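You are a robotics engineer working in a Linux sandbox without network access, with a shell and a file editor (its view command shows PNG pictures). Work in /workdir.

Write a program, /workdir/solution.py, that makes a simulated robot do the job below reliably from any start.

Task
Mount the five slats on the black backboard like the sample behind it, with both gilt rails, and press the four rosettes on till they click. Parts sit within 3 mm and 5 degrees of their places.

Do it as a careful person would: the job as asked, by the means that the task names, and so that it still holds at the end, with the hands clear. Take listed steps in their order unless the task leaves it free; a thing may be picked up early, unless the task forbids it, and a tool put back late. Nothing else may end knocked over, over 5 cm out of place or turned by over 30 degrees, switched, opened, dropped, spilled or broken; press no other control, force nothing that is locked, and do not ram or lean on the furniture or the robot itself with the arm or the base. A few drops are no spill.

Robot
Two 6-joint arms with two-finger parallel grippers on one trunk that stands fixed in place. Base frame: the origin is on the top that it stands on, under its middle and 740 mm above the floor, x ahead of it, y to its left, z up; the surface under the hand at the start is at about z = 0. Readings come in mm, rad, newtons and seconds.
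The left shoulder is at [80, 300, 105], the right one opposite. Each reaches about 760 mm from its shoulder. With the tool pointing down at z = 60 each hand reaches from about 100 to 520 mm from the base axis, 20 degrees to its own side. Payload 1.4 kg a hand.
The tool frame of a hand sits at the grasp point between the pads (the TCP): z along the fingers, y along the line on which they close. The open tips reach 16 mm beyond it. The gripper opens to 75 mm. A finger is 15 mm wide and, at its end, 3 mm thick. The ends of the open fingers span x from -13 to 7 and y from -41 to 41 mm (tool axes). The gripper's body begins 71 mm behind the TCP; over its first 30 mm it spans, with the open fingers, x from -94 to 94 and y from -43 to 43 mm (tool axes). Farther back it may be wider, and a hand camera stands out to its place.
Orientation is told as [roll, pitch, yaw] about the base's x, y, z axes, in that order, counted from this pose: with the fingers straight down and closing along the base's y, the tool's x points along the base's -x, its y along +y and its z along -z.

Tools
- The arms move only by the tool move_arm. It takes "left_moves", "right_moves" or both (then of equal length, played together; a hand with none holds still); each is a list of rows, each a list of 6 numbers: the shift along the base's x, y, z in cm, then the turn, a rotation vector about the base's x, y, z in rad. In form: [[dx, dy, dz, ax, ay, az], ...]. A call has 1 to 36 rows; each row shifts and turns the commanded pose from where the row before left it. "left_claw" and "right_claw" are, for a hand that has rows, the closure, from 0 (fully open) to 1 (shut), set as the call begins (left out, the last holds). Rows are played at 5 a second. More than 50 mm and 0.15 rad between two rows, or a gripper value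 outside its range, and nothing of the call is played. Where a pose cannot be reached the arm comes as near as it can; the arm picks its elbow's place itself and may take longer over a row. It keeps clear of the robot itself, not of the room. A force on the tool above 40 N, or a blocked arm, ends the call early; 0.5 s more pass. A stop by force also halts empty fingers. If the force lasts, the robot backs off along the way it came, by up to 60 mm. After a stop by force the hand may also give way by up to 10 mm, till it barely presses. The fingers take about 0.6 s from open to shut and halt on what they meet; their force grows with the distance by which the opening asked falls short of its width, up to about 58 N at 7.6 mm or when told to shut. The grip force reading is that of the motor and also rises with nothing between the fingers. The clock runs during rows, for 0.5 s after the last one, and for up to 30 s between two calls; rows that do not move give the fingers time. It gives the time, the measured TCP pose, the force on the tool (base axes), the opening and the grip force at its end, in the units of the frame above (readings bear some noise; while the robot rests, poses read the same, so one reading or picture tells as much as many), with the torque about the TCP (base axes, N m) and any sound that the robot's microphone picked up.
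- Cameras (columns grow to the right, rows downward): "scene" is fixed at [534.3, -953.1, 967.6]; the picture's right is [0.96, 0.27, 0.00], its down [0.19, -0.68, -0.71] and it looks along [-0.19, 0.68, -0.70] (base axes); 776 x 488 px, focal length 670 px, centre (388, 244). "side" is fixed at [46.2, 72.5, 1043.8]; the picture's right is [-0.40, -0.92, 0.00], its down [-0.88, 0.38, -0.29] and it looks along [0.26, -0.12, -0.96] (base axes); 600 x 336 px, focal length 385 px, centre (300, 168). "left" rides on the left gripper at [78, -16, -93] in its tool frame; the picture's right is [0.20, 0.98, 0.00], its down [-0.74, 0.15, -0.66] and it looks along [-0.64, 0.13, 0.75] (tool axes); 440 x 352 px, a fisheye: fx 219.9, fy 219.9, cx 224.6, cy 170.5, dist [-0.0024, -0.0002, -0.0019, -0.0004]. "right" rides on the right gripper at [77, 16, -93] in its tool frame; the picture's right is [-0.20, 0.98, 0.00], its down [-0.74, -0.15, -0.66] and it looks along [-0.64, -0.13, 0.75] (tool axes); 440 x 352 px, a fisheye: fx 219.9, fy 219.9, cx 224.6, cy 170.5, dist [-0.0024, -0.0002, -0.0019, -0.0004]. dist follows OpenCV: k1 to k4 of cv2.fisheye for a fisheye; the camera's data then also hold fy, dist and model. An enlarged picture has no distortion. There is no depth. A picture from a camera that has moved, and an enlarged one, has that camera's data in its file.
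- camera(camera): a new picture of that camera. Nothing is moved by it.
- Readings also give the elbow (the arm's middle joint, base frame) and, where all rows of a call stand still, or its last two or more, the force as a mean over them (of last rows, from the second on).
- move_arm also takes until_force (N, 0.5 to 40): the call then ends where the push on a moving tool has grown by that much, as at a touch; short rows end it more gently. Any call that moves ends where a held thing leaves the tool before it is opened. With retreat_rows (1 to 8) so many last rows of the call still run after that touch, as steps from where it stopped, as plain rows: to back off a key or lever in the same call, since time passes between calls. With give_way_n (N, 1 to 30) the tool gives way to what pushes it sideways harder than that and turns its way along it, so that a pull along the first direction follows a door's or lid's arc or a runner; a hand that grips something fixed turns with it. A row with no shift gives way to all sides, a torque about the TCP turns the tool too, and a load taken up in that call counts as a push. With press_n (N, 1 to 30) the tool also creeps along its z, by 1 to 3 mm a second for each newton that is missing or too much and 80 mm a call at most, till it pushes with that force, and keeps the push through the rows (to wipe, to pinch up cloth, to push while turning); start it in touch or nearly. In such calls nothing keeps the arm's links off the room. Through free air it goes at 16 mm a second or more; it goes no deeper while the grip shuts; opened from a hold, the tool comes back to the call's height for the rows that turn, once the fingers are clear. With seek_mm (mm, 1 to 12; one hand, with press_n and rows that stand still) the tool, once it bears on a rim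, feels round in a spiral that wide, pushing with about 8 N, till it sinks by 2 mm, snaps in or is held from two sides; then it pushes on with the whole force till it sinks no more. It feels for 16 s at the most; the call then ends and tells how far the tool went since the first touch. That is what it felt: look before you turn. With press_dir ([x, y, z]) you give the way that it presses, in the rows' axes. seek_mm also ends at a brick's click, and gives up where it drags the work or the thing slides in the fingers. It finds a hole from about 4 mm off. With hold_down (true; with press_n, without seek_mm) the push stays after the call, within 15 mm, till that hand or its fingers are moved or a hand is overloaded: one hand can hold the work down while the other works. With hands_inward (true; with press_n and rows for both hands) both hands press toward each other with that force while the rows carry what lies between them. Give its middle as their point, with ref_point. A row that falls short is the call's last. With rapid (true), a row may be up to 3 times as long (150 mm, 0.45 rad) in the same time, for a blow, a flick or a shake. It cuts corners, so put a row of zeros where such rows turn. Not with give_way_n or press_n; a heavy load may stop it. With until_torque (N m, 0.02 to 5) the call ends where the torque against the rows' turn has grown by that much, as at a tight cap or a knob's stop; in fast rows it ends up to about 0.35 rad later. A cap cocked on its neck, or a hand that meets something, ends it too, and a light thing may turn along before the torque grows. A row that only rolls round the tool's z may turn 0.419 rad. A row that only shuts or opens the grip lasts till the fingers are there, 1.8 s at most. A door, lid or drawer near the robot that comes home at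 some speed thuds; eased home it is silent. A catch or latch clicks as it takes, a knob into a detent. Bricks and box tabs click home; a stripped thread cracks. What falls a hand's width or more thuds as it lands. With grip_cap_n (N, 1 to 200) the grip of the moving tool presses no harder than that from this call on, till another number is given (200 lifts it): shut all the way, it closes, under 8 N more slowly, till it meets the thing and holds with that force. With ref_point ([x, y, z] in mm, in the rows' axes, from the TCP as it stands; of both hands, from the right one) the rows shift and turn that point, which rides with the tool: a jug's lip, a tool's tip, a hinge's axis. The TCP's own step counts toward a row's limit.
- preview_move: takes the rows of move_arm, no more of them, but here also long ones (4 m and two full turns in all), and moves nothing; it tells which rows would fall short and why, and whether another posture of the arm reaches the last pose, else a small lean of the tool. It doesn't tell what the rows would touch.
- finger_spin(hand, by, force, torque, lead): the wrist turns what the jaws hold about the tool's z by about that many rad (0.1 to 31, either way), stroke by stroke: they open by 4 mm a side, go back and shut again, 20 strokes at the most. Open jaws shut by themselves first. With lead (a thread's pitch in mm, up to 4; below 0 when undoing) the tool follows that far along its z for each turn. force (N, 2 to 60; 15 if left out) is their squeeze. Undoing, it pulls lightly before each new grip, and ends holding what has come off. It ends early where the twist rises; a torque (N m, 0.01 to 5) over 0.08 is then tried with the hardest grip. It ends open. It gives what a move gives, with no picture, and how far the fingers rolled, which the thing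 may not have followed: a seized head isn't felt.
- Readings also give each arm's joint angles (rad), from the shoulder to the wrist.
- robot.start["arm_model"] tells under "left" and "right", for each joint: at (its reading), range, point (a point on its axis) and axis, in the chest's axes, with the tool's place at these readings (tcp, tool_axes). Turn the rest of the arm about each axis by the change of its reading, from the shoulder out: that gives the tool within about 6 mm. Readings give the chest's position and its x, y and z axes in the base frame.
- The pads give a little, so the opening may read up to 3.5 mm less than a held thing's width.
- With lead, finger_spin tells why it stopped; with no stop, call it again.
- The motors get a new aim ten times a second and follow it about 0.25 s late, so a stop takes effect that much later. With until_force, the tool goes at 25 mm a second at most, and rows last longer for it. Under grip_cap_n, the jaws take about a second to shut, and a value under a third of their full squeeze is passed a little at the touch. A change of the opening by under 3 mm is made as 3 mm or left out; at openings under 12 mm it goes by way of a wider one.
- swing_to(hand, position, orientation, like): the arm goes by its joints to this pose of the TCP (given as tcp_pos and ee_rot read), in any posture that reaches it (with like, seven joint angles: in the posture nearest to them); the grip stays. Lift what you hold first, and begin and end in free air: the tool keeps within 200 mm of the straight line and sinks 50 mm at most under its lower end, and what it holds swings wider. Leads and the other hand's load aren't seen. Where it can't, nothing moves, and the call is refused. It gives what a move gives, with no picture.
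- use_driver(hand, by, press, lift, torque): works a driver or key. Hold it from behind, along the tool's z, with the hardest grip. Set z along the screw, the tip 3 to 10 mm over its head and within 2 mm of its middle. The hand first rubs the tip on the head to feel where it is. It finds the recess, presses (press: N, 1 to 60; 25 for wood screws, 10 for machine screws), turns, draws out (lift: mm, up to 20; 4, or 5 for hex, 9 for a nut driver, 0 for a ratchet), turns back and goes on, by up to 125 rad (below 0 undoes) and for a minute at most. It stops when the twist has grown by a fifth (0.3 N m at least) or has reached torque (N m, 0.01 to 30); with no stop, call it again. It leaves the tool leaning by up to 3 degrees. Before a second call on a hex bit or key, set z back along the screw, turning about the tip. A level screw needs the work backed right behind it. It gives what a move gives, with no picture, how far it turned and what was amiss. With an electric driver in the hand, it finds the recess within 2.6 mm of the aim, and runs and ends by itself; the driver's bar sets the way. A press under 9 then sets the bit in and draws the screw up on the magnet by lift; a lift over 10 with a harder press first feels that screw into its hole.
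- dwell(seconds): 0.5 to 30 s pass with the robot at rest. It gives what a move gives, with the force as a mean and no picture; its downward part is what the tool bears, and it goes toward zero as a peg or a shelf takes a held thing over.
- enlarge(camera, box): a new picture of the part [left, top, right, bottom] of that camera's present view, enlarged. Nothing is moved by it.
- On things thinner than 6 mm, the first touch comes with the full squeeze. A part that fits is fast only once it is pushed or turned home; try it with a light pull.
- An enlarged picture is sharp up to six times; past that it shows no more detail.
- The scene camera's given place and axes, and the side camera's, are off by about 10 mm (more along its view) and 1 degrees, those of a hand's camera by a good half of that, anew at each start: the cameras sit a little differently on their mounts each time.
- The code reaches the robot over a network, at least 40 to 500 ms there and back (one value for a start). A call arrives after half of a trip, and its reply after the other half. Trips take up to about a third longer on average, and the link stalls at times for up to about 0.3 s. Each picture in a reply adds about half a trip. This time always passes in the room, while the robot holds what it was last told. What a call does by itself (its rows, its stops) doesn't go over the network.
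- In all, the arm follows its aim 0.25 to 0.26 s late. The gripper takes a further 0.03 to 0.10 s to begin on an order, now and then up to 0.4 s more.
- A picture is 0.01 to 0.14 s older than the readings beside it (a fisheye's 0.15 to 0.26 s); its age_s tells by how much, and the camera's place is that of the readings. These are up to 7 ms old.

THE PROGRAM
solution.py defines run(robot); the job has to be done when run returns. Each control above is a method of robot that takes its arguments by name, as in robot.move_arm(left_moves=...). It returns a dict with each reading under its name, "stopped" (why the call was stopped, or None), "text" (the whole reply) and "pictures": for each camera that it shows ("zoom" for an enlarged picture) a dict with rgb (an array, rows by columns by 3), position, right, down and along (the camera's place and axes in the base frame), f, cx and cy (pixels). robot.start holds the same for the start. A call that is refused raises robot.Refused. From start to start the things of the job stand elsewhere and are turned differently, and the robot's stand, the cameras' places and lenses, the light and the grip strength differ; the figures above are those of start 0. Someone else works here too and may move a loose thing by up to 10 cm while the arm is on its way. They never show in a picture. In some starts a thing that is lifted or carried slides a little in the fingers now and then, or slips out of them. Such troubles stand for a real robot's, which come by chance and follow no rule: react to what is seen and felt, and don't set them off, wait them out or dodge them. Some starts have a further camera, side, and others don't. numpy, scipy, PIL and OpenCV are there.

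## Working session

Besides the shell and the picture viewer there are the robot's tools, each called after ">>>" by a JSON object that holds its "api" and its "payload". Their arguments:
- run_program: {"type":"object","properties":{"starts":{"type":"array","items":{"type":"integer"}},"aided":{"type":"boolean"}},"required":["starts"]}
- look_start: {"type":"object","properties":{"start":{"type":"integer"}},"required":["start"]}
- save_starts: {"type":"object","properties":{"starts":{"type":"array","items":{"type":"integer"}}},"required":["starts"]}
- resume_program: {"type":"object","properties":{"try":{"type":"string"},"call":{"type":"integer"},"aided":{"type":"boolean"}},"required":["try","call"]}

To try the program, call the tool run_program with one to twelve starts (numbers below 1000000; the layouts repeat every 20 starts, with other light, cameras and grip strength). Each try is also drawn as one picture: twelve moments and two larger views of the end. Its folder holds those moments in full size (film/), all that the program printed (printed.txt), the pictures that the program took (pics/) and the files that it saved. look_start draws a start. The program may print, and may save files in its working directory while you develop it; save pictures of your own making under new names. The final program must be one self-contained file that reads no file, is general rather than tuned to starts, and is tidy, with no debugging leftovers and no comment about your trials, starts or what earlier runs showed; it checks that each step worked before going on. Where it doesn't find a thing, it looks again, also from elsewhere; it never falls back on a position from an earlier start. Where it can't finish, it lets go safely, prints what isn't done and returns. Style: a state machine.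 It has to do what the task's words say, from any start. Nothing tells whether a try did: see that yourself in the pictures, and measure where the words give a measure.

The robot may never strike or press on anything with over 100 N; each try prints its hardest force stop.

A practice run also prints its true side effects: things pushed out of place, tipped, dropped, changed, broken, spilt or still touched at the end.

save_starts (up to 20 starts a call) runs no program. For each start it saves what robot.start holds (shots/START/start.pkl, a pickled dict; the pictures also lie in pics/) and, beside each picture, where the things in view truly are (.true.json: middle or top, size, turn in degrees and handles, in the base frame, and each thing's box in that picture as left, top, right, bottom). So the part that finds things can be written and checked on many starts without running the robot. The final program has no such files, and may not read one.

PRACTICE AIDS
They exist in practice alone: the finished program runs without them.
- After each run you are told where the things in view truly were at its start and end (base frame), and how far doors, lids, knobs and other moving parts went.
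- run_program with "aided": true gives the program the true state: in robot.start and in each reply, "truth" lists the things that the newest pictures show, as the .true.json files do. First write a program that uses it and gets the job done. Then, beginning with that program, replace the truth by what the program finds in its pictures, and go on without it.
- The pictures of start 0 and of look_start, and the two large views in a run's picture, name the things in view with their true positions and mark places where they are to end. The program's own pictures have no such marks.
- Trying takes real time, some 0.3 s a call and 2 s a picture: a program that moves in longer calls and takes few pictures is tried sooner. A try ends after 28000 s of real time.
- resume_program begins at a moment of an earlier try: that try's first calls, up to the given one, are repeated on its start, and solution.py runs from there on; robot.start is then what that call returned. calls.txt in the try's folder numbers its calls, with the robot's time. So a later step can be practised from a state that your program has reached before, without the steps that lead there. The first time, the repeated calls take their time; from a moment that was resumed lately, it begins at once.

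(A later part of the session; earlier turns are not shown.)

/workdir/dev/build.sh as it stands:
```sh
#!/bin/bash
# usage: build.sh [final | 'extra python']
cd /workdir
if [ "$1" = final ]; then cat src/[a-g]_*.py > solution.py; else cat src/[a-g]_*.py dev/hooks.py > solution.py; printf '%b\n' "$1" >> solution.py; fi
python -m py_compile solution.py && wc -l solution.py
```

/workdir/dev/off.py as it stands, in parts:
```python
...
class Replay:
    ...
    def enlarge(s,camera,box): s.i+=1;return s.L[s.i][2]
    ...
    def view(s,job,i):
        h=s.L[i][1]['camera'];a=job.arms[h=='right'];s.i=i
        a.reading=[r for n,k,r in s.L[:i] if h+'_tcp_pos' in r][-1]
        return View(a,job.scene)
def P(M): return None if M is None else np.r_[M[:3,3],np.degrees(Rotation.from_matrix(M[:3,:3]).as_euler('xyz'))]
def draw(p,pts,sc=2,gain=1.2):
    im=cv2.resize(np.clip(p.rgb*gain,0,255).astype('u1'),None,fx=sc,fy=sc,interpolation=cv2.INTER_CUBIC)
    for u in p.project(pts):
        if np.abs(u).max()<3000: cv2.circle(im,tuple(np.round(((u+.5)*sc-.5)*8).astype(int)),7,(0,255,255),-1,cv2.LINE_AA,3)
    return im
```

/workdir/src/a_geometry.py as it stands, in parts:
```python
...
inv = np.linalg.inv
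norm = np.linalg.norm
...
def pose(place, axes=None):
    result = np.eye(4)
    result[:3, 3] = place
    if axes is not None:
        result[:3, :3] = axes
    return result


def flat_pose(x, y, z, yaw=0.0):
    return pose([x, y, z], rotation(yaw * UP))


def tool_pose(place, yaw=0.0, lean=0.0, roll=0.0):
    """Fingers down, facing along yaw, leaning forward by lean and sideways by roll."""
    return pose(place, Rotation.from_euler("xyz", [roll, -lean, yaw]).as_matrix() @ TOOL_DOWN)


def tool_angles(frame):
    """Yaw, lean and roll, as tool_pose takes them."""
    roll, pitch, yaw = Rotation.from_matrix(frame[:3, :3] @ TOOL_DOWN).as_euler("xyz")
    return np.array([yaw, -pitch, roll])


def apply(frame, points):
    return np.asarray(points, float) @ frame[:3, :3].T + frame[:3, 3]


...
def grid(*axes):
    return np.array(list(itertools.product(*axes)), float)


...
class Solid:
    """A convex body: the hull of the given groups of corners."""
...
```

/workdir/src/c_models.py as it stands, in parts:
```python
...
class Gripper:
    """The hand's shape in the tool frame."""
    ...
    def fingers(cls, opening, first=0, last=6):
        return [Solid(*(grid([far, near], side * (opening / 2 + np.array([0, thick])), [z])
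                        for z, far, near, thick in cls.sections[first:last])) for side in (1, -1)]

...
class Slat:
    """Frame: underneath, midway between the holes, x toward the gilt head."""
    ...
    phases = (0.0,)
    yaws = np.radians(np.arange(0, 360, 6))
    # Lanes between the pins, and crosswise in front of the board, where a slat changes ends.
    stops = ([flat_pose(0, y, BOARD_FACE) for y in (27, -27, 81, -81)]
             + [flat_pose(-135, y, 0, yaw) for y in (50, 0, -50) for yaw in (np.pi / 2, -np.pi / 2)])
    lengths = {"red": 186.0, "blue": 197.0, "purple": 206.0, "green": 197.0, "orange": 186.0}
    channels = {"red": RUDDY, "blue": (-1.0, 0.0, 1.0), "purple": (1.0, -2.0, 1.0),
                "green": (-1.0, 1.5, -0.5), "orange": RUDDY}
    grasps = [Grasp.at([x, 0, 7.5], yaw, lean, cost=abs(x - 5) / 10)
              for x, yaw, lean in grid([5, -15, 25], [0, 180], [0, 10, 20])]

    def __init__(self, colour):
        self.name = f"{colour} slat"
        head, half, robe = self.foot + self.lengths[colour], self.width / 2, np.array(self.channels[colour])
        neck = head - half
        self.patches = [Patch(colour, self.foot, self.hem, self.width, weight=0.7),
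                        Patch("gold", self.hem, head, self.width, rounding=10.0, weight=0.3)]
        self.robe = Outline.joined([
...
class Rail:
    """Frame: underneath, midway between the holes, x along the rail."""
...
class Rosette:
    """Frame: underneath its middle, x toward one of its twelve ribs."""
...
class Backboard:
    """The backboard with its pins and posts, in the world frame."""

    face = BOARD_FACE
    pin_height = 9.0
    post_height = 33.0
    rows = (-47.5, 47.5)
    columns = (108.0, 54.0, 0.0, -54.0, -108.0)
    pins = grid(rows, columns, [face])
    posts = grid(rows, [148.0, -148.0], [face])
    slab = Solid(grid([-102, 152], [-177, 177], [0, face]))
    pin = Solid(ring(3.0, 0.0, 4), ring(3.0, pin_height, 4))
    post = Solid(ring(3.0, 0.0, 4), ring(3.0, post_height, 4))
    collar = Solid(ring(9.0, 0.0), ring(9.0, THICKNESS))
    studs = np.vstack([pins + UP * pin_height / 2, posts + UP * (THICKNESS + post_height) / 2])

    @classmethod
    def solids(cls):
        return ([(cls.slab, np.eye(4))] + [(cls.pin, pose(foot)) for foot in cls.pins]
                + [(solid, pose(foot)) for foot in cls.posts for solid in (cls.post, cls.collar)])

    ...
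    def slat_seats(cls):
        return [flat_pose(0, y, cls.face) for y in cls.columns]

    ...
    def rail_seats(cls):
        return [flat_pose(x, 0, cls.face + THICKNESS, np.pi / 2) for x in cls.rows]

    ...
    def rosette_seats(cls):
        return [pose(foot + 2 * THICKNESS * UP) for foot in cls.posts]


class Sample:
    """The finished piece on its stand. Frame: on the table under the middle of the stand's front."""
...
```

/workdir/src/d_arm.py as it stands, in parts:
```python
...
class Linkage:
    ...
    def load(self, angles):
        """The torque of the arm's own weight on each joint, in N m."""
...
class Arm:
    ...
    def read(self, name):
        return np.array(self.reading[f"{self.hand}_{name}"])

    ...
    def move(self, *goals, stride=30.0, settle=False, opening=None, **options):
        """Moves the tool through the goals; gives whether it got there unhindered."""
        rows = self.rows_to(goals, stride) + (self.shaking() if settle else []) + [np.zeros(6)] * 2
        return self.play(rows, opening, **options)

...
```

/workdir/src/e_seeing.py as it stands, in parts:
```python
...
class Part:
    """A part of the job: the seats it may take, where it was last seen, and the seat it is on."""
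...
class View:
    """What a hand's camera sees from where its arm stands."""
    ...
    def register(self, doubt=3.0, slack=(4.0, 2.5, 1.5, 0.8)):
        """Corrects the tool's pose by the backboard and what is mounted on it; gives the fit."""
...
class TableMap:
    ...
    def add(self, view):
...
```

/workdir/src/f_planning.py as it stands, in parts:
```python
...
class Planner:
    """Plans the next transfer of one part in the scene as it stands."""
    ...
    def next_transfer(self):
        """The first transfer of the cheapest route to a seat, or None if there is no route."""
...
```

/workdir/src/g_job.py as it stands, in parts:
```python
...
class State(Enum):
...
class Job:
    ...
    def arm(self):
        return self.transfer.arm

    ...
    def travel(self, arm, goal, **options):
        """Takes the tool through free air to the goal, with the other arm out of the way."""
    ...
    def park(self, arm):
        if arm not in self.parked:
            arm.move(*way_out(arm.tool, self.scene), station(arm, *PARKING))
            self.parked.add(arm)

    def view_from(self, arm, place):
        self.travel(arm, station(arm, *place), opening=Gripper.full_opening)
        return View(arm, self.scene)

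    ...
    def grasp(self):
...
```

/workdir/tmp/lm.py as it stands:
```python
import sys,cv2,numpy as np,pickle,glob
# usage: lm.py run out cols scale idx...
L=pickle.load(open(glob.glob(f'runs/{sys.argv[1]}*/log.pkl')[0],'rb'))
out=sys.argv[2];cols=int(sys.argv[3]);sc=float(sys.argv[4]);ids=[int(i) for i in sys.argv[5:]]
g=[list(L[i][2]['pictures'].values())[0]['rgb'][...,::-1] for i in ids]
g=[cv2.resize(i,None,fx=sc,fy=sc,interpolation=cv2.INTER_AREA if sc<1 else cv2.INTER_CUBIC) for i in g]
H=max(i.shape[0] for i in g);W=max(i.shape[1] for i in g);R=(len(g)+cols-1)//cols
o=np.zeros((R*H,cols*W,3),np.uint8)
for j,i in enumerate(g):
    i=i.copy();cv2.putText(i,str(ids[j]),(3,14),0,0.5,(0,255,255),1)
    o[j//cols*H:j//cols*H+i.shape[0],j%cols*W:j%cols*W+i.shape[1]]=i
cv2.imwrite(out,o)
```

View /workdir/tmp/a.png

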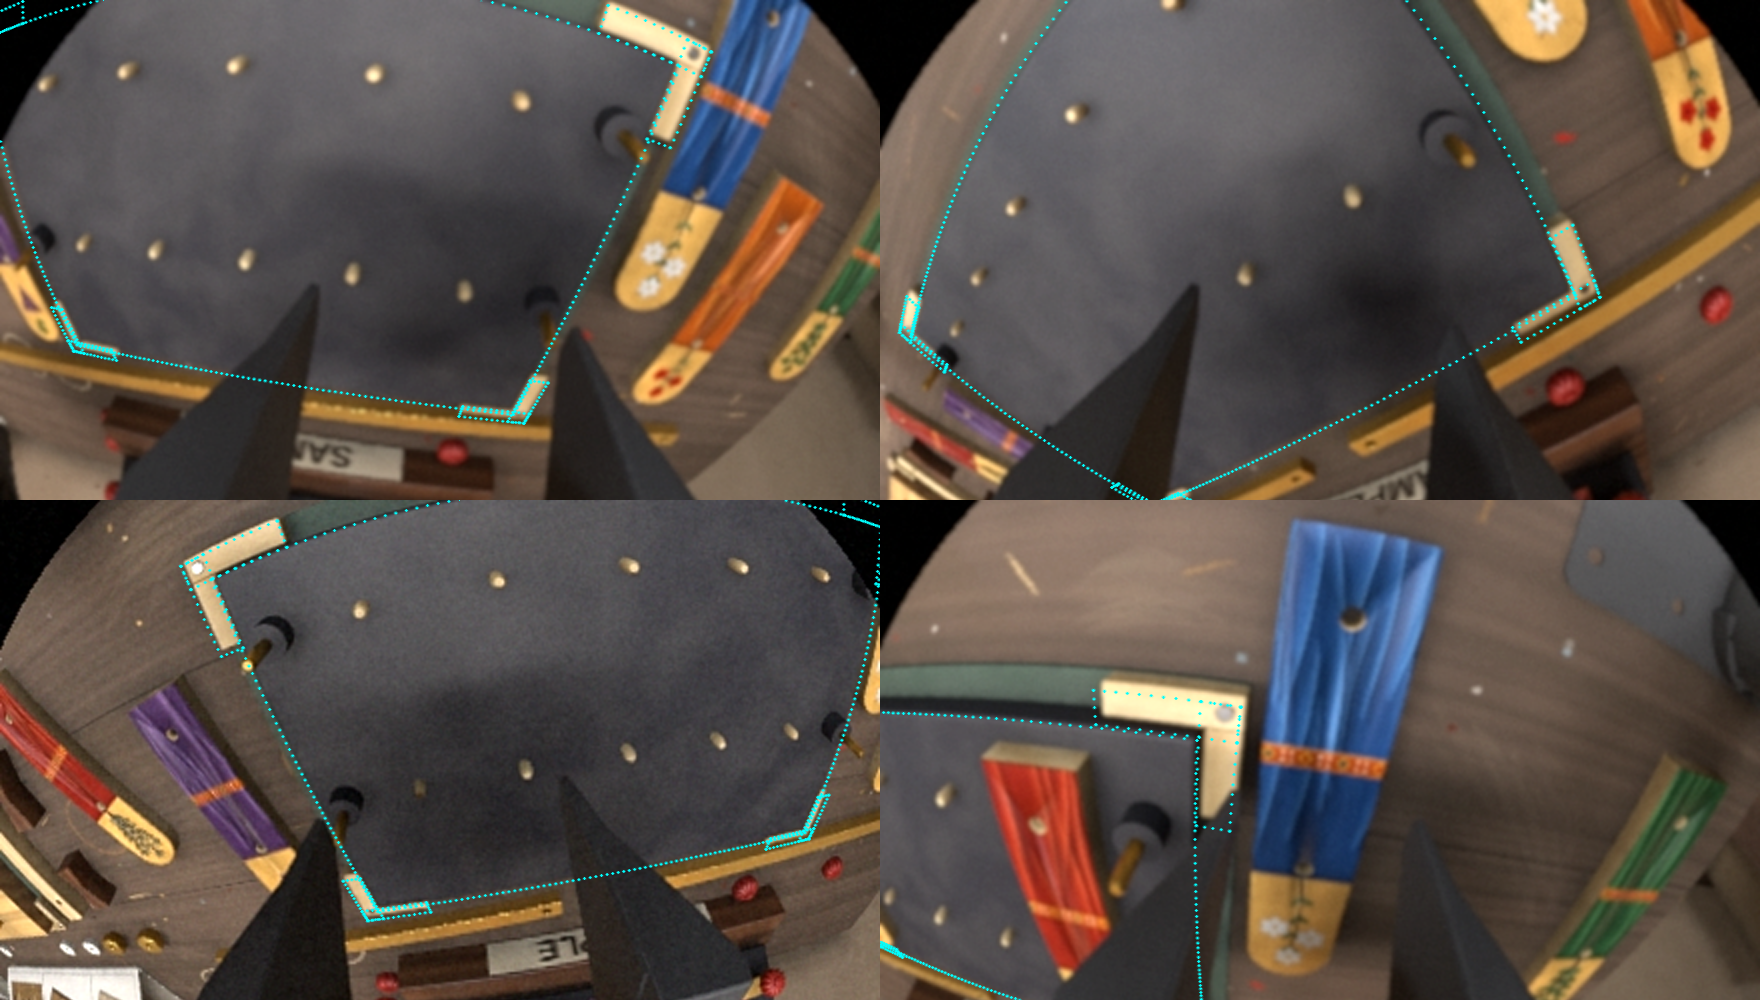

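```bash
cd /workdir; python - <<'E'
import re
def sub(f,a,b):
    s=open(f).read(); assert s.count(a)==1,(f,a,s.count(a)); open(f,'w').write(s.replace(a,b))
sub('src/c_models.py','''    slab = Solid(grid([-102, 152], [-177, 177], [0, face]))
''','''    slab = Solid(grid([-82, 149], [-165, 165], [0, face]))
    brackets = [Solid(grid(xs, ys, [0, 18]))
                for xs, ys in itertools.product([(-97, -47), (114, 164)], [(130, 179.5), (-130, -179.5)])]
''')
sub('src/c_models.py','''        return ([(cls.slab, np.eye(4))] + [(cls.pin, pose(foot)) for foot in cls.pins]
''','''        return ([(solid, np.eye(4)) for solid in [cls.slab] + cls.brackets] + [(cls.pin, pose(foot)) for foot in cls.pins]
''')
sub('src/c_models.py','''cost=abs(x - 5) / 10)
              for x, yaw, lean in grid([5, -15, 25], [0, 180], [0, 10, 20])]''','''cost=abs(x - 12) / 10)
              for x, yaw, lean in grid([12, -10, 30, 45, 60], [0, 180], [0, 10, 20])]''')
E
cat > tmp/plan.py <<'E'
exec(open('dev/off.py').read())
import json
def layout(s):
    T={}
    for f in glob.glob(f'shots/{s}/pics/*.true.json'):
        for t in json.load(open(f))['things']: T[(t['name'],tuple(t['centre']))]=t
    return list(T.values())
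def make(s,stand=243):
    st=pickle.load(open(f'shots/{s}/start.pkl','rb'));job=Job(types.SimpleNamespace(start=st));T=layout(s)
    b=[t for t in T if 'backboard' in t['name']][0]
    W=flat_pose(*b['centre'][:2],0,np.radians(b['yaw']+90))@pose([-33.5,0,0])
    for a in job.arms: a.base=inv(W)
    job.scene.sample=pose([stand,0,0])
    rng=np.random.default_rng(s);order=list(rng.permutation(list(Slat.lengths)))
    def fr(t,dx=0): return inv(W)@flat_pose(*t['centre'][:2],0,np.radians(t['yaw']+90))@pose([dx,0,0])
    slats=[]
    for c,seat in zip(order,Backboard.slat_seats()):
        t=[t for t in T if c+' slat' in t['name']][0];slats.append(Part(Slat(c),[seat],fr(t,72.5-Slat.lengths[c]/2)))
    job.scene.parts=sorted(slats,key=lambda p:-abs(p.seats[0][1,3]))+[Part(Rail(),Backboard.rail_seats(),fr(t)@flat_pose(0,0,0,np.pi/2)) for t in T if 'rail' in t['name']]+[Part(Rosette(),Backboard.rosette_seats(),fr(t)) for t in T if 'rosette' in t['name']]
    return job,b,[t['name'] for t in T]
if __name__=='__main__':
  for s in map(int,sys.argv[1:]):
    job,b,names=make(s);out=[];t0=time.time()
    for p in job.scene.parts:
        for k in range(4):
            t=Planner(job.arms,job.scene,p).next_transfer()
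            if t is None: out.append(f'{p.shape.name[:4]} NONE at {P(p.pose)[:2].round()}');p.pose=None;break
            a=np.degrees(tool_angles(p.pose@t.grasp.pose))
            out.append(f'{p.shape.name[:4]}{"" if t.seat is not None else "~"} {t.arm.hand[0]}{t.cost:.0f}'+(f'[{p.pose[0,3]:.0f},{p.pose[1,3]:.0f} y{a[0]:.0f} l{a[1]:.0f}]' if t.cost>8 else ''))
            p.pose=t.target
            if t.seat is not None: p.seat=t.seat;break
    print(s,b['centre'][:2],b['yaw'],'; '.join(out),f'{time.time()-t0:.0f}s',flush=True)
E
(python tmp/plan.py 0 1 2 3 4 5 6 7 8 9 > tmp/p1.txt 2>&1 &  python tmp/plan.py 10 11 12 13 14 15 16 17 18 19 > tmp/p2.txt 2>&1; wait); cat tmp/p1.txt tmp/p2.txt
```

```text
Traceback (most recent call last):
  File "/workdir/tmp/plan.py", line 23, in <module>
    job,b,names=make(s);out=[];t0=time.time()
                ~~~~^^^
  File "/workdir/tmp/plan.py", line 10, in make
    b=[t for t in T if 'backboard' in t['name']][0]
      ~~~~~~~~~~~~~~~~~~~~~~~~~~~~~~~~~~~~~~~~~~^^^
IndexError: list index out of range
Traceback (most recent call last):
  File "/workdir/tmp/plan.py", line 23, in <module>
    job,b,names=make(s);out=[];t0=time.time()
                ~~~~^^^
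  File "/workdir/tmp/plan.py", line 10, in make
    b=[t for t in T if 'backboard' in t['name']][0]
      ~~~~~~~~~~~~~~~~~~~~~~~~~~~~~~~~~~~~~~~~~~^^^
IndexError: list index out of range
```

```bash
cd /workdir; python - <<'E'
import json,glob
for s in range(20):
    o=set()
    for f in glob.glob(f'shots/{s}/pics/*.true.json'):
        for t in json.load(open(f))['things']:
            if 'backboard' in t['name'] or 'sample' in t['name'] or 'stand' in t['name']: o.add((t['name'],tuple(t['centre']),t['yaw']))
    print(s,o)
E
cat tmp/b1.py 2>/dev/null | head -30; ls tmp
```

```text
0 set()
1 set()
2 set()
3 set()
4 {('black backboard', (329.0, -62.0, 29.0), -90.0)}
5 set()
6 {('black backboard', (329.0, -62.0, 29.0), -90.0)}
7 set()
8 {('black backboard', (329.0, -62.0, 29.0), -90.0)}
9 set()
10 set()
11 set()
12 set()
13 set()
14 set()
15 set()
16 set()
17 {('black backboard', (279.0, -62.0, 29.0), -90.0)}
18 set()
19 set()
exec(open('dev/off.py').read())
R=Replay('006');job=R.job()
for i in range(4,19,2):
    v=R.view(job,i);t=v.tool;t0=time.time();print(i,len(v.stud_spots()),v.find_backboard(500),P(t@inv(v.tool)),round(time.time()-t0,1))
a.png
b.png
b1.py
b2.py
cal1.pkl
cal1.py
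cal2.pkl
cal2.py
col.py
e1.py
e2.py
e3.py
f1.py
f2.py
f3.py
f4.py
f5.py
g1.py
k1.py
lay.py
lm.py
m.py
m_scene_0.png
m_scene_1.png
m_scene_2.png
m_scene_3.png
m_scene_4.png
m_side_0.png
m_side_1.png
m_side_2.png
m_side_3.png
m_side_4.png
mont.py
ov
ov.py
p1.txt
p2.txt
plan.py
r1.py
reach.py
s1.py
samp.py
step.py
t1.pkl
t1.py
t2.py
trace.txt
```

```bash
cd /workdir; python - <<'E'
s=open('tmp/plan.py').read()
s=s.replace("""    b=[t for t in T if 'backboard' in t['name']][0]
""","""    g=lambda n:[t['centre'] for t in T if n in t['name']]
    y=(g('blue slat')[0][1]+g('purple slat')[0][1])/2
    b=([t for t in T if 'backboard' in t['name']]+[dict(centre=[279 if min(c[0] for c in g('rail'))<460 else 329,min([-62,-11,40,92],key=lambda v:abs(v-y-4))],yaw=-90)])[0]
""")
open('tmp/plan.py','w').write(s)
E
(python tmp/plan.py 0 1 2 3 4 5 6 7 8 9 > tmp/p1.txt 2>&1 &  python tmp/plan.py 10 11 12 13 14 15 16 17 18 19 > tmp/p2.txt 2>&1; wait); cat tmp/p1.txt tmp/p2.txt
```

```text
0 [329, -11] -90 purp r3; blue l2; oran l3; red  r3; gree l4; gilt l1; gilt r0; rose l0; rose l2; rose~ r17[304,-208 y58 l30]; rose r0; rose r1 11s
1 [279, 40] -90 oran l2; gree l2; red  r4; purp r3; blue l3; gilt l0; gilt r1; rose NONE at [308. 190.]; rose l0; rose r2; rose r2 8s
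2 [279, 40] -90 purp r4; blue l2; oran l3; red  r3; gree l3; gilt l0; gilt r1; rose NONE at [348. 190.]; rose l1; rose r2; rose r1 8s
3 [329, -11] -90 oran l2; red  r2; purp r4; gree~ l0; gree r3; blue l4; gilt l1; gilt r1; rose l6; rose l2; rose r2; rose r0 14s
4 [329.0, -62.0] -90.0 purp r2; gree~ l1; gree r2; oran l4; blue r10[-69,209 y-4 l20]; red  r3; gilt l1; gilt r0; rose~ l5; rose r0; rose~ l3; rose l0; rose r3; rose NONE at [ 318. -199.] 20s
5 [329, -11] -90 oran l2; red  r2; gree l3; purp r3; blue l4; gilt l1; gilt r0; rose~ l8; rose l0; rose l2; rose r7; rose~ r3; rose r0 21s
6 [329.0, -62.0] -90.0 purp r2; blue~ l1; blue r2; oran l4; gree l5; red  r3; gilt l0; gilt r0; rose l2; rose l2; rose~ r3; rose r0; rose r0 21s
7 [329, 92] -90 purp l3; gree l2; red ~ r1; red  l3; blue l3; oran l3; gilt l5; gilt r1; rose l2; rose NONE at [362. 197.]; rose~ r3; rose l0; rose r2 15s
8 [329.0, -62.0] -90.0 gree l2; oran~ l1; oran r2; red  r3; purp r3; blue l4; gilt l1; gilt r0; rose NONE at [294. 194.]; rose l2; rose r0; rose r2 10s
9 [329, 92] -90 oran l2; blue l4; gree l3; purp r4; red  r5; gilt l1; gilt r2; rose~ l14[322,214 y8 l30]; rose l0; rose l2; rose~ r3; rose l0; rose r2 17s
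10 [329, 92] -90 gree l2; red  r2; purp l5; blue l3; oran l3; gilt l0; gilt r1; rose l0; rose l2; rose NONE at [ 336. -203.]; rose r2 8s
11 [329, -11] -90 blue l2; red  r2; oran l3; gree~ l0; gree r3; purp r3; gilt l0; gilt r2; rose l2; rose l2; rose r2; rose NONE at [ 364. -244.] 11s
12 [329, 92] -90 blue l8; red  r2; purp l5; oran l3; gree l3; gilt l0; gilt l2; rose~ l16[268,198 y-70 l30]; rose l0; rose l0; rose r2; rose r2 13s
13 [329, 92] -90 red ~ r1; red  l2; oran l2; purp l5; blue l3; gree l3; gilt l3; gilt r1; rose NONE at [336. 202.]; rose l0; rose~ r3; rose l0; rose r2 14s
14 [329, -11] -90 oran l2; purp r2; red  r4; blue l4; gree l4; gilt l1; gilt r0; rose l2; rose NONE at [344. 197.]; rose r3; rose r1 8s
15 [329, 92] -90 purp~ r0; purp l2; blue l2; red ~ r1; red  l3; oran l3; gree~ l0; gree r5; gilt l0; gilt r2; rose l2; rose l2; rose~ r18[270,-197 y73 l30]; rose l0; rose r2 16s
16 [279, 40] -90 red  r4; purp r2; blue l3; oran l3; gree l3; gilt l0; gilt r1; rose l5; rose NONE at [382. 221.]; rose r1; rose r2 10s
17 [279.0, -62.0] -90.0 oran l2; gree~ l0; gree r2; red  r3; blue r9[-75,204 y2 l10]; purp r3; gilt l0; gilt r0; rose NONE at [232. 141.]; rose l0; rose r8; rose r2 13s
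18 [329, 92] -90 red ~ r1; red  l2; gree l2; purp l5; oran l3; blue l5; gilt l0; gilt r1; rose NONE at [314. 208.]; rose l2; rose r0; rose~ r2; rose l0 19s
19 [329, -11] -90 purp r2; gree l2; blue l3; oran l4; red  r3; gilt l0; gilt r2; rose l10[298,212 y-1 l20]; rose l0; rose r0; rose r2 10s
```

```bash
cd /workdir; grep -n "sample\|mv " runs/007_start17/trace.txt | cut -c1-150 | sed -n '1,40p'; cat > tmp/s2.py <<'E'
exec(open('dev/off.py').read())
R=Replay('007');job=R.job()
def edges(s):
    c=s.corners;return np.vstack([np.linspace(a,b,int(norm(a-b)/5)+2) for a,b in itertools.combinations(c,2) if (np.abs(a-b)>1e-6).sum()==1])
pts=apply(job.scene.sample,np.vstack([edges(Sample.stand),apply(Sample.board,edges(Solid(grid([-81.5,148.5],[-165,165],[4,20]))))]));ims=[]
print(P(job.scene.sample))
for i in map(int,sys.argv[1:]):
    v=R.view(job,i);v.register();ims.append(draw(v.pictures[0],apply(inv(v.camera),pts),gain=1.8))
cv2.imwrite('tmp/a.png',np.vstack([np.hstack(ims[:2]),np.hstack(ims[2:])])[...,::-1])
E
```

```text
2:[1 1s]    mv l 3 {'left_claw': 0.0} [396.7, 296.2, 112.7] w 75.0 F [0.1, -0.11, 0.11]  
3:[2 3s]    mv r 3 {'right_claw': 0.0} [398.8, -296.1, 119.6] w 75.0 F [-0.16, 0.08, -0.34]  
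4:[3 10s]    mv l 29 {'left_claw': 0.0} [251.0, 20.7, 109.6] w 75.0 F [0.68, -1.06, 0.77]  
10:[5 16s]    mv l 19 {} [249.6, 33.9, 110.9] w 75.0 F [1.02, -1.07, 0.32]  
16:[7 22s]    mv l 24 {} [281.2, -26.7, 89.2] w 75.0 F [0.65, -0.87, 0.58]  
22:[9 30s]    mv l 27 {} [251.4, -4.9, 97.6] w 75.0 F [-0.64, 0.9, -0.12]  
28:[11 37s]    mv l 25 {} [262.0, -37.6, 91.4] w 75.0 F [0.84, -1.34, 0.51]  
34:[13 44s]    mv l 26 {} [249.3, -27.9, 102.8] w 75.0 F [-0.61, 1.07, -0.67]  
40:[15 51s]    mv l 23 {} [293.7, 0.1, 87.2] w 75.0 F [0.59, -0.75, 0.44]  
46:[17 60s]    mv l 30 {} [304.0, 31.8, 90.5] w 75.0 F [0.42, -0.42, 0.49]  
51:[19 65s]    mv l 18 {'left_claw': 0.0} [323.3, -5.9, 187.5] w 75.0 F [-0.16, 0.89, -0.59]  
53:[20 65s]     sample ['red', 'blue', 'purple', 'green', 'orange'] [236.54   2.01   0.     0.     0.    -0.28]
54:[21 71s]    mv l 18 {'left_claw': 0.0} [460.6, 233.0, 100.1] w 75.0 F [-3.54, -0.04, -1.48]  
55:[23 74s]    mv l 9 {'left_claw': 0.0} [390.1, 238.7, 106.6] w 75.0 F [-3.62, -0.18, -1.59]  
56:[25 78s]    mv l 10 {'left_claw': 0.0} [288.9, 227.2, 106.4] w 75.0 F [2.22, 0.12, 0.25]  
57:[27 81s]    mv l 10 {'left_claw': 0.0} [181.4, 226.8, 106.8] w 75.0 F [1.92, 0.33, 1.1]  
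58:[29 84s]    mv l 7 {} [245.6, 276.5, 101.8] w 75.0 F [-1.85, -0.7, -0.99]  
59:[30 91s]    mv r 29 {'right_claw': 0.0} [249.9, -20.2, 109.9] w 75.0 F [-0.14, -0.13, -0.29]  
65:[32 98s]    mv r 23 {} [250.0, -153.7, 111.0] w 75.0 F [-0.21, -0.33, -0.68]  
71:[34 105s]    mv r 24 {} [281.3, -95.8, 90.7] w 75.0 F [0.34, -0.23, 0.12]  
77:[36 112s]    mv r 27 {} [250.7, -116.5, 95.8] w 75.0 F [-0.13, -0.52, -0.41]  
83:[38 119s]    mv r 25 {} [260.4, -84.0, 91.5] w 75.0 F [0.04, 0.07, 0.06]  
89:[40 127s]    mv r 26 {} [250.1, -93.6, 105.9] w 75.0 F [-0.75, -0.75, -0.19]  
95:[42 133s]    mv r 23 {} [292.0, -123.8, 88.2] w 75.0 F [-0.23, -1.17, -0.1]  
101:[44 141s]    mv r 30 {} [304.1, -151.8, 89.1] w 75.0 F [0.19, -0.17, -0.38]  
106:[46 147s]    mv r 17 {'right_claw': 0.0} [464.9, -363.1, 99.6] w 75.0 F [-2.89, -0.04, -1.16]  
107:[48 150s]    mv r 9 {'right_claw': 0.0} [389.3, -359.1, 108.9] w 75.0 F [-2.65, -0.01, -0.73]  
108:[50 154s]    mv r 10 {'right_claw': 0.0} [291.2, -349.0, 108.3] w 75.0 F [1.98, 0.57, 0.57]  
109:[52 158s]    mv r 10 {'right_claw': 0.0} [179.6, -352.3, 109.0] w 75.0 F [1.19, 0.55, 0.87]  
110:[54 161s]    mv r 7 {} [245.0, -399.0, 101.9] w 75.0 F [-1.73, 1.37, -0.96]  
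```

```bash
cd /workdir; python tmp/s2.py 20 22 47 8
```

```text
[236.54   2.01   0.     0.     0.    -0.28]
```

View /workdir/tmp/a.png

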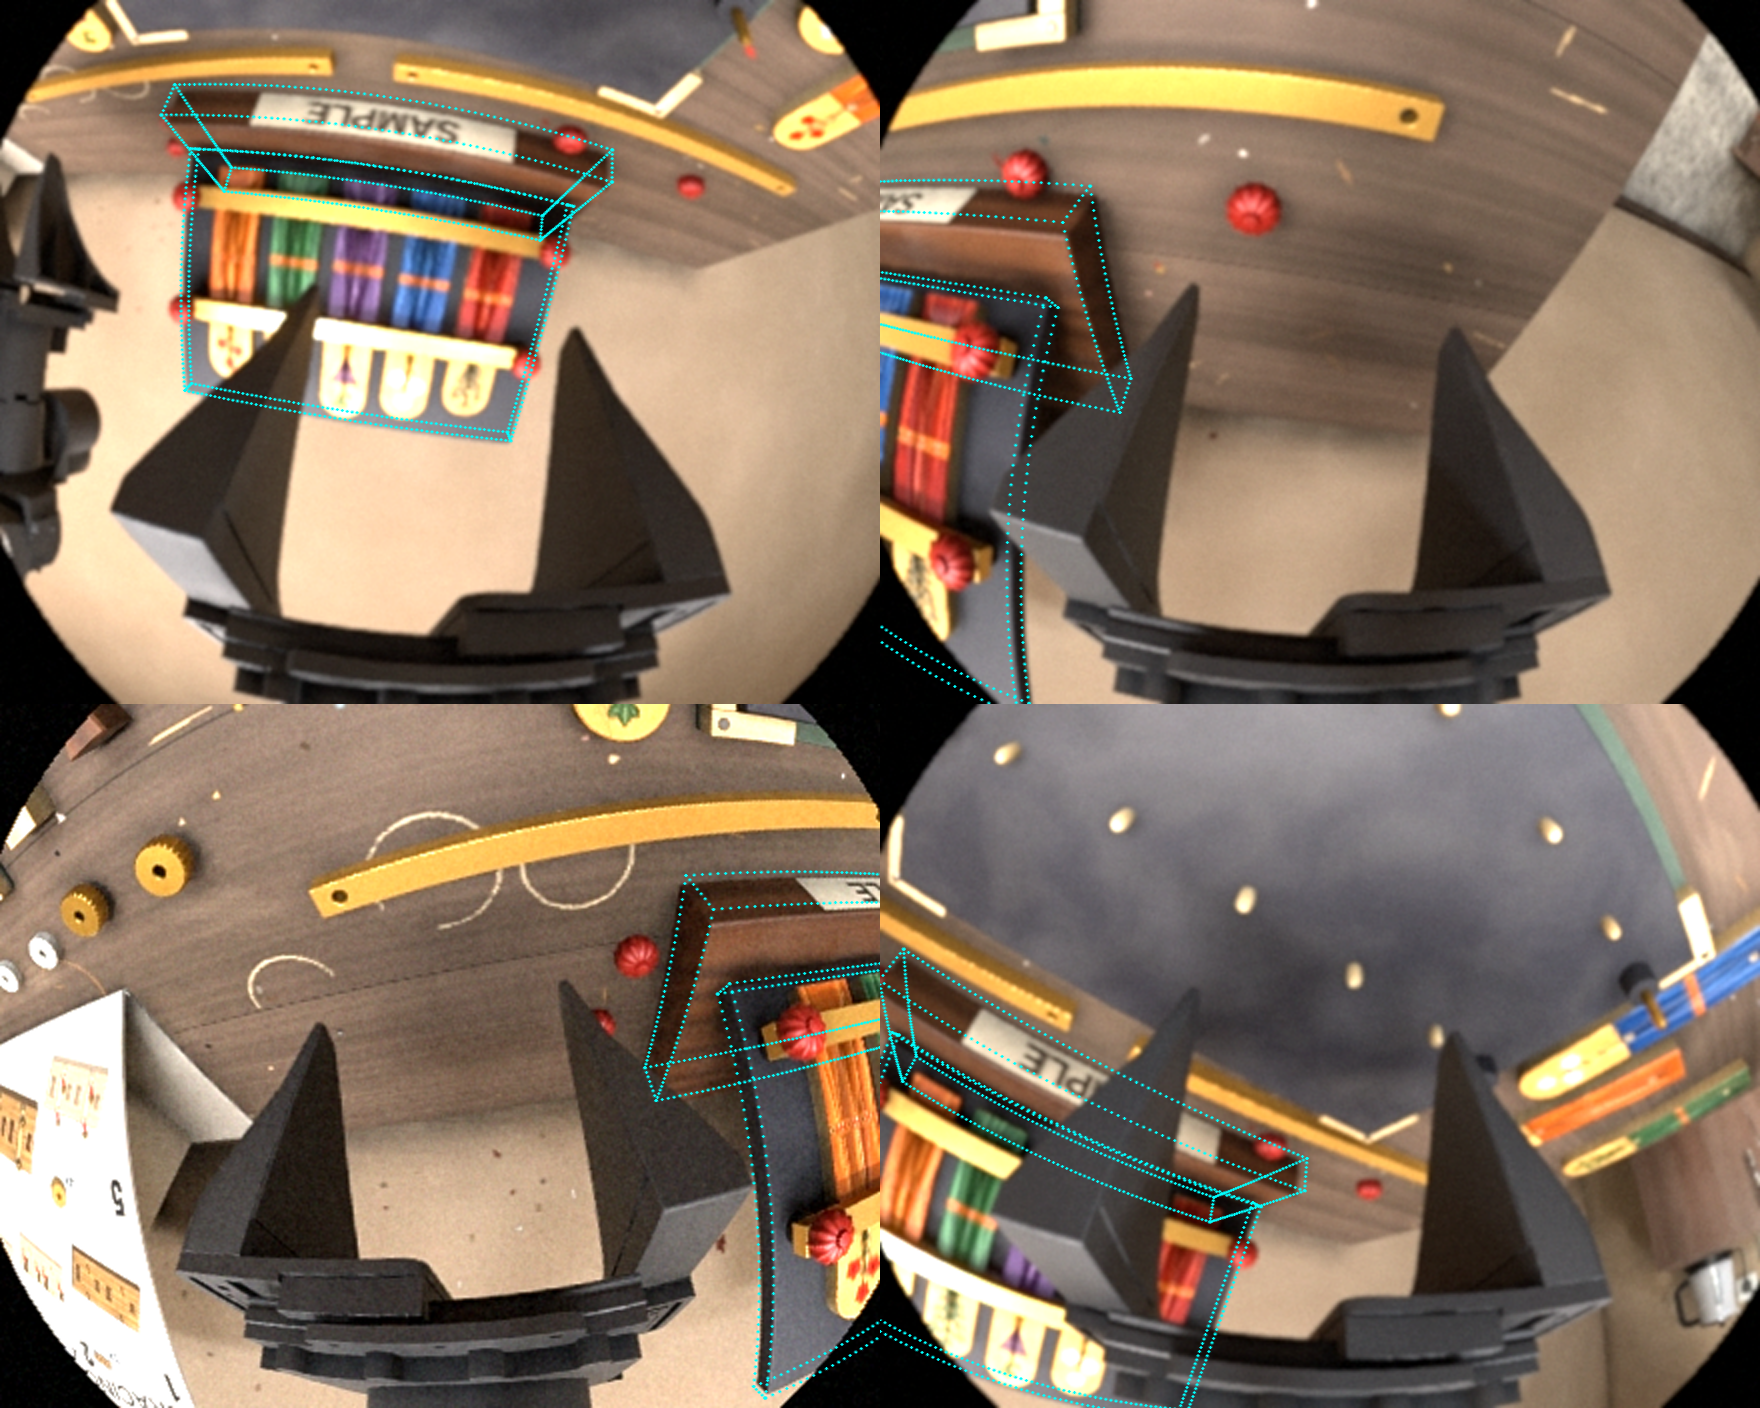

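```bash
cd /workdir; cat > tmp/x1.py <<'E'
_RESUME='/workdir/runs/007_start17/job_054_choose.pkl'
def _exp(job):
    L,R=job.arms
    d=np.radians
    job.travel(L,tool_pose([60,150,130],d(-80),d(40)),opening=75.0,settle=True)
    R.move(tool_pose([60,-250,100],0,d(5)),tool_pose([60,-70,90],0,d(5)))
    for yaw,lean,op in ((0,5,35.0),(90,5,35.0),(-60,5,75.0),(45,30,35.0)):
        R.move(tool_pose([60,-80,90],d(yaw),d(lean)),settle=True,opening=op)
        v=View(L,job.scene);R.robot.enlarge(camera='scene',box=[330,130,560,360])
    R.move(tool_pose([60,-250,100],0,d(5)));job.parked.clear()
    for place in ((250,330,110,0,35),(250,400,110,-20,35),(230,330,100,-70,25),(300,340,100,-90,25)):
        job.view_from(R,place)
    job.park(R)
    for place in ((250,330,110,0,35),(230,330,100,-70,25),(300,340,100,-90,25)):
        job.view_from(L,place)
    return State.DONE
Job.choose=_exp
E
dev/build.sh "$(cat tmp/x1.py)"
```

```text
1530 solution.py
```

>>> {"api": "resume_program", "payload": {"try": "runs/007_start17", "call": 54}}

```text
start 17: the program ran to its end; ended at 271 s after 37 calls; force stops 0; side effects: none; picture: runs/009_start17/film.png
truly, at the start (base frame, mm): small red slat middle [231.0, -394.0, 6.0], turned -70.0 degrees; small blue slat middle [196.0, 143.0, 6.0], turned -88.0 degrees; small purple slat middle [308.0, -286.0, 6.0], turned -85.0 degrees; small green slat middle [232.0, 307.0, 6.0], turned -86.0 degrees; small orange slat middle [284.0, 206.0, 6.0], turned -92.0 degrees; gilt rail middle [429.0, 104.0, 6.0], turned -88.0 degrees; gilt rail middle [449.0, -257.0, 6.0], turned -86.0 degrees; red rosette middle [477.0, 79.0, 9.0], turned -27.0 degrees; red rosette middle [484.0, 199.0, 9.0], turned 80.0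 degrees; red rosette middle [532.0, -265.0, 9.0], turned -66.0 degrees; red rosette middle [588.0, -286.0, 9.0], turned 97.0 degrees; brass thumb nut middle [414.0, -478.0, 8.0], turned 90.0 degrees; medium butterfly key middle [319.0, -477.0, 11.0], turned -86.0 degrees; brass thumb nut middle [414.0, -541.0, 8.0], turned 90.0 degrees; large butterfly key middle [214.0, -477.0, 11.0], turned -95.0 degrees; black backboard middle [279.0, -62.0, 29.0], turned -90.0 degrees
truly, at the end (base frame, mm): small red slat middle [231.0, -394.0, 6.0], turned -70.0 degrees; small blue slat middle [196.0, 143.0, 6.0], turned -88.0 degrees; small purple slat middle [308.0, -286.0, 6.0], turned -85.0 degrees; small green slat middle [232.0, 307.0, 6.0], turned -86.0 degrees; small orange slat middle [284.0, 206.0, 6.0], turned -92.0 degrees; gilt rail middle [429.0, 104.0, 6.0], turned -88.0 degrees; gilt rail middle [449.0, -257.0, 6.0], turned -86.0 degrees; red rosette middle [477.0, 79.0, 9.0], turned -27.0 degrees; red rosette middle [484.0, 199.0, 9.0], turned 80.0 degrees; red rosette middle [532.0, -265.0, 9.0], turned -66.0 degrees; red rosette middle [588.0, -286.0, 9.0], turned 97.0 degrees; large butterfly key middle [214.0, -477.0, 11.0], turned -95.0 degrees; medium butterfly key middle [319.0, -477.0, 11.0], turned -86.0 degrees; pale batten middle [264.0, -543.0, 9.0], turned -89.0 degrees; brass thumb nut middle [414.0, -478.0, 8.0], turned 90.0 degrees; brass thumb nut middle [414.0, -541.0, 8.0], turned 90.0 degrees
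```

```bash
cd /workdir; cat > tmp/g2.py <<'E'
exec(open('dev/off.py').read())
R=Replay('009');job=Replay('007').job();
for a in job.arms:a.robot=R
ids=[i for i,(n,k,r) in enumerate(R.L) if n=='camera'];print(ids)
def edges(s):
    c=s.corners;h=s.hull;E={}
    for f,eq in zip(h.simplices,h.equations):
        for p in itertools.combinations(sorted(f),2):E.setdefault(p,[]).append(eq)
    return np.vstack([np.linspace(c[a],c[b],int(norm(c[a]-c[b])/3)+2) for (a,b),e in E.items() if np.abs(e[0]-e[-1]).max()>1e-3])
ims=[]
for i in ids[:4]:
    v=R.view(job,i);v.register();r=job.arms[1];r.reading=v.arm.reading
    pts=apply(r.tool,np.vstack([edges(s) for s in Gripper.fingers(r.opening)+[Gripper.body,Gripper.wrist,r.lens]]))
    a=draw(v.pictures[0],apply(inv(v.camera),pts),sc=3,gain=2.2);ims.append(a[200:800,250:1050])
cv2.imwrite('tmp/a.png',np.vstack([np.hstack(ims[:2]),np.hstack(ims[2:])])[...,::-1])
E
python tmp/g2.py
```

```text
[8, 11, 15, 19, 24, 26, 28, 30, 33, 35, 37]
```

View /workdir/tmp/a.png

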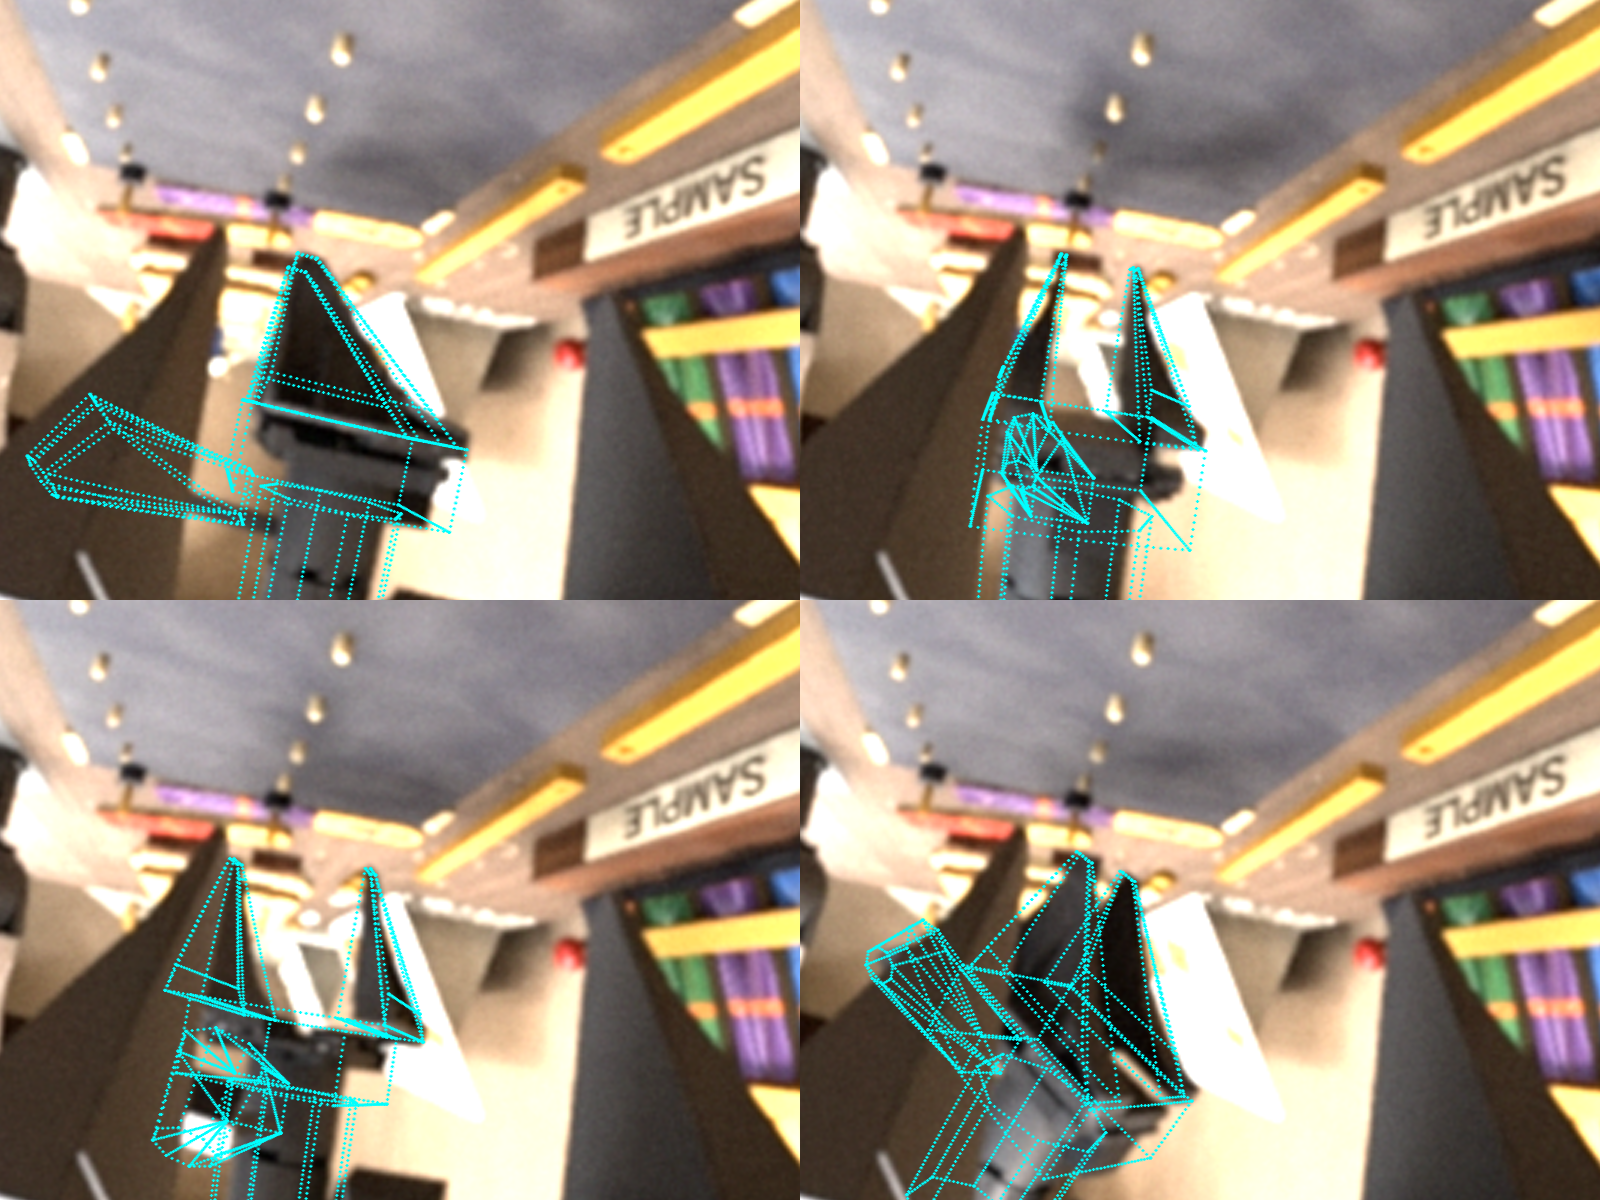

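```bash
cd /workdir; cat > tmp/g3.py <<'E'
exec(open('dev/off.py').read())
R=Replay('009')
ims=[np.clip((R.L[i][2]['pictures']['zoom']['rgb']/255.)**0.55*255,0,255).astype('u1') for i in (9,12,16,20) if R.L[i][0]=='enlarge']
print([ (i,x[0]) for i,x in enumerate(R.L) if x[0]=='enlarge'],ims[0].shape)
ims=[np.clip((x[2]['pictures']['zoom']['rgb']/255.)**0.55*255,0,255).astype('u1') for x in R.L if x[0]=='enlarge']
cv2.imwrite('tmp/a.png',np.vstack([np.hstack(ims[:2]),np.hstack(ims[2:])])[...,::-1])
E
python tmp/g3.py; python tmp/lm.py 009 tmp/b.png 4 1 24 26 28 30 33 35 37
```

```text
[(9, 'enlarge'), (12, 'enlarge'), (16, 'enlarge'), (20, 'enlarge')] (488, 776, 3)
```

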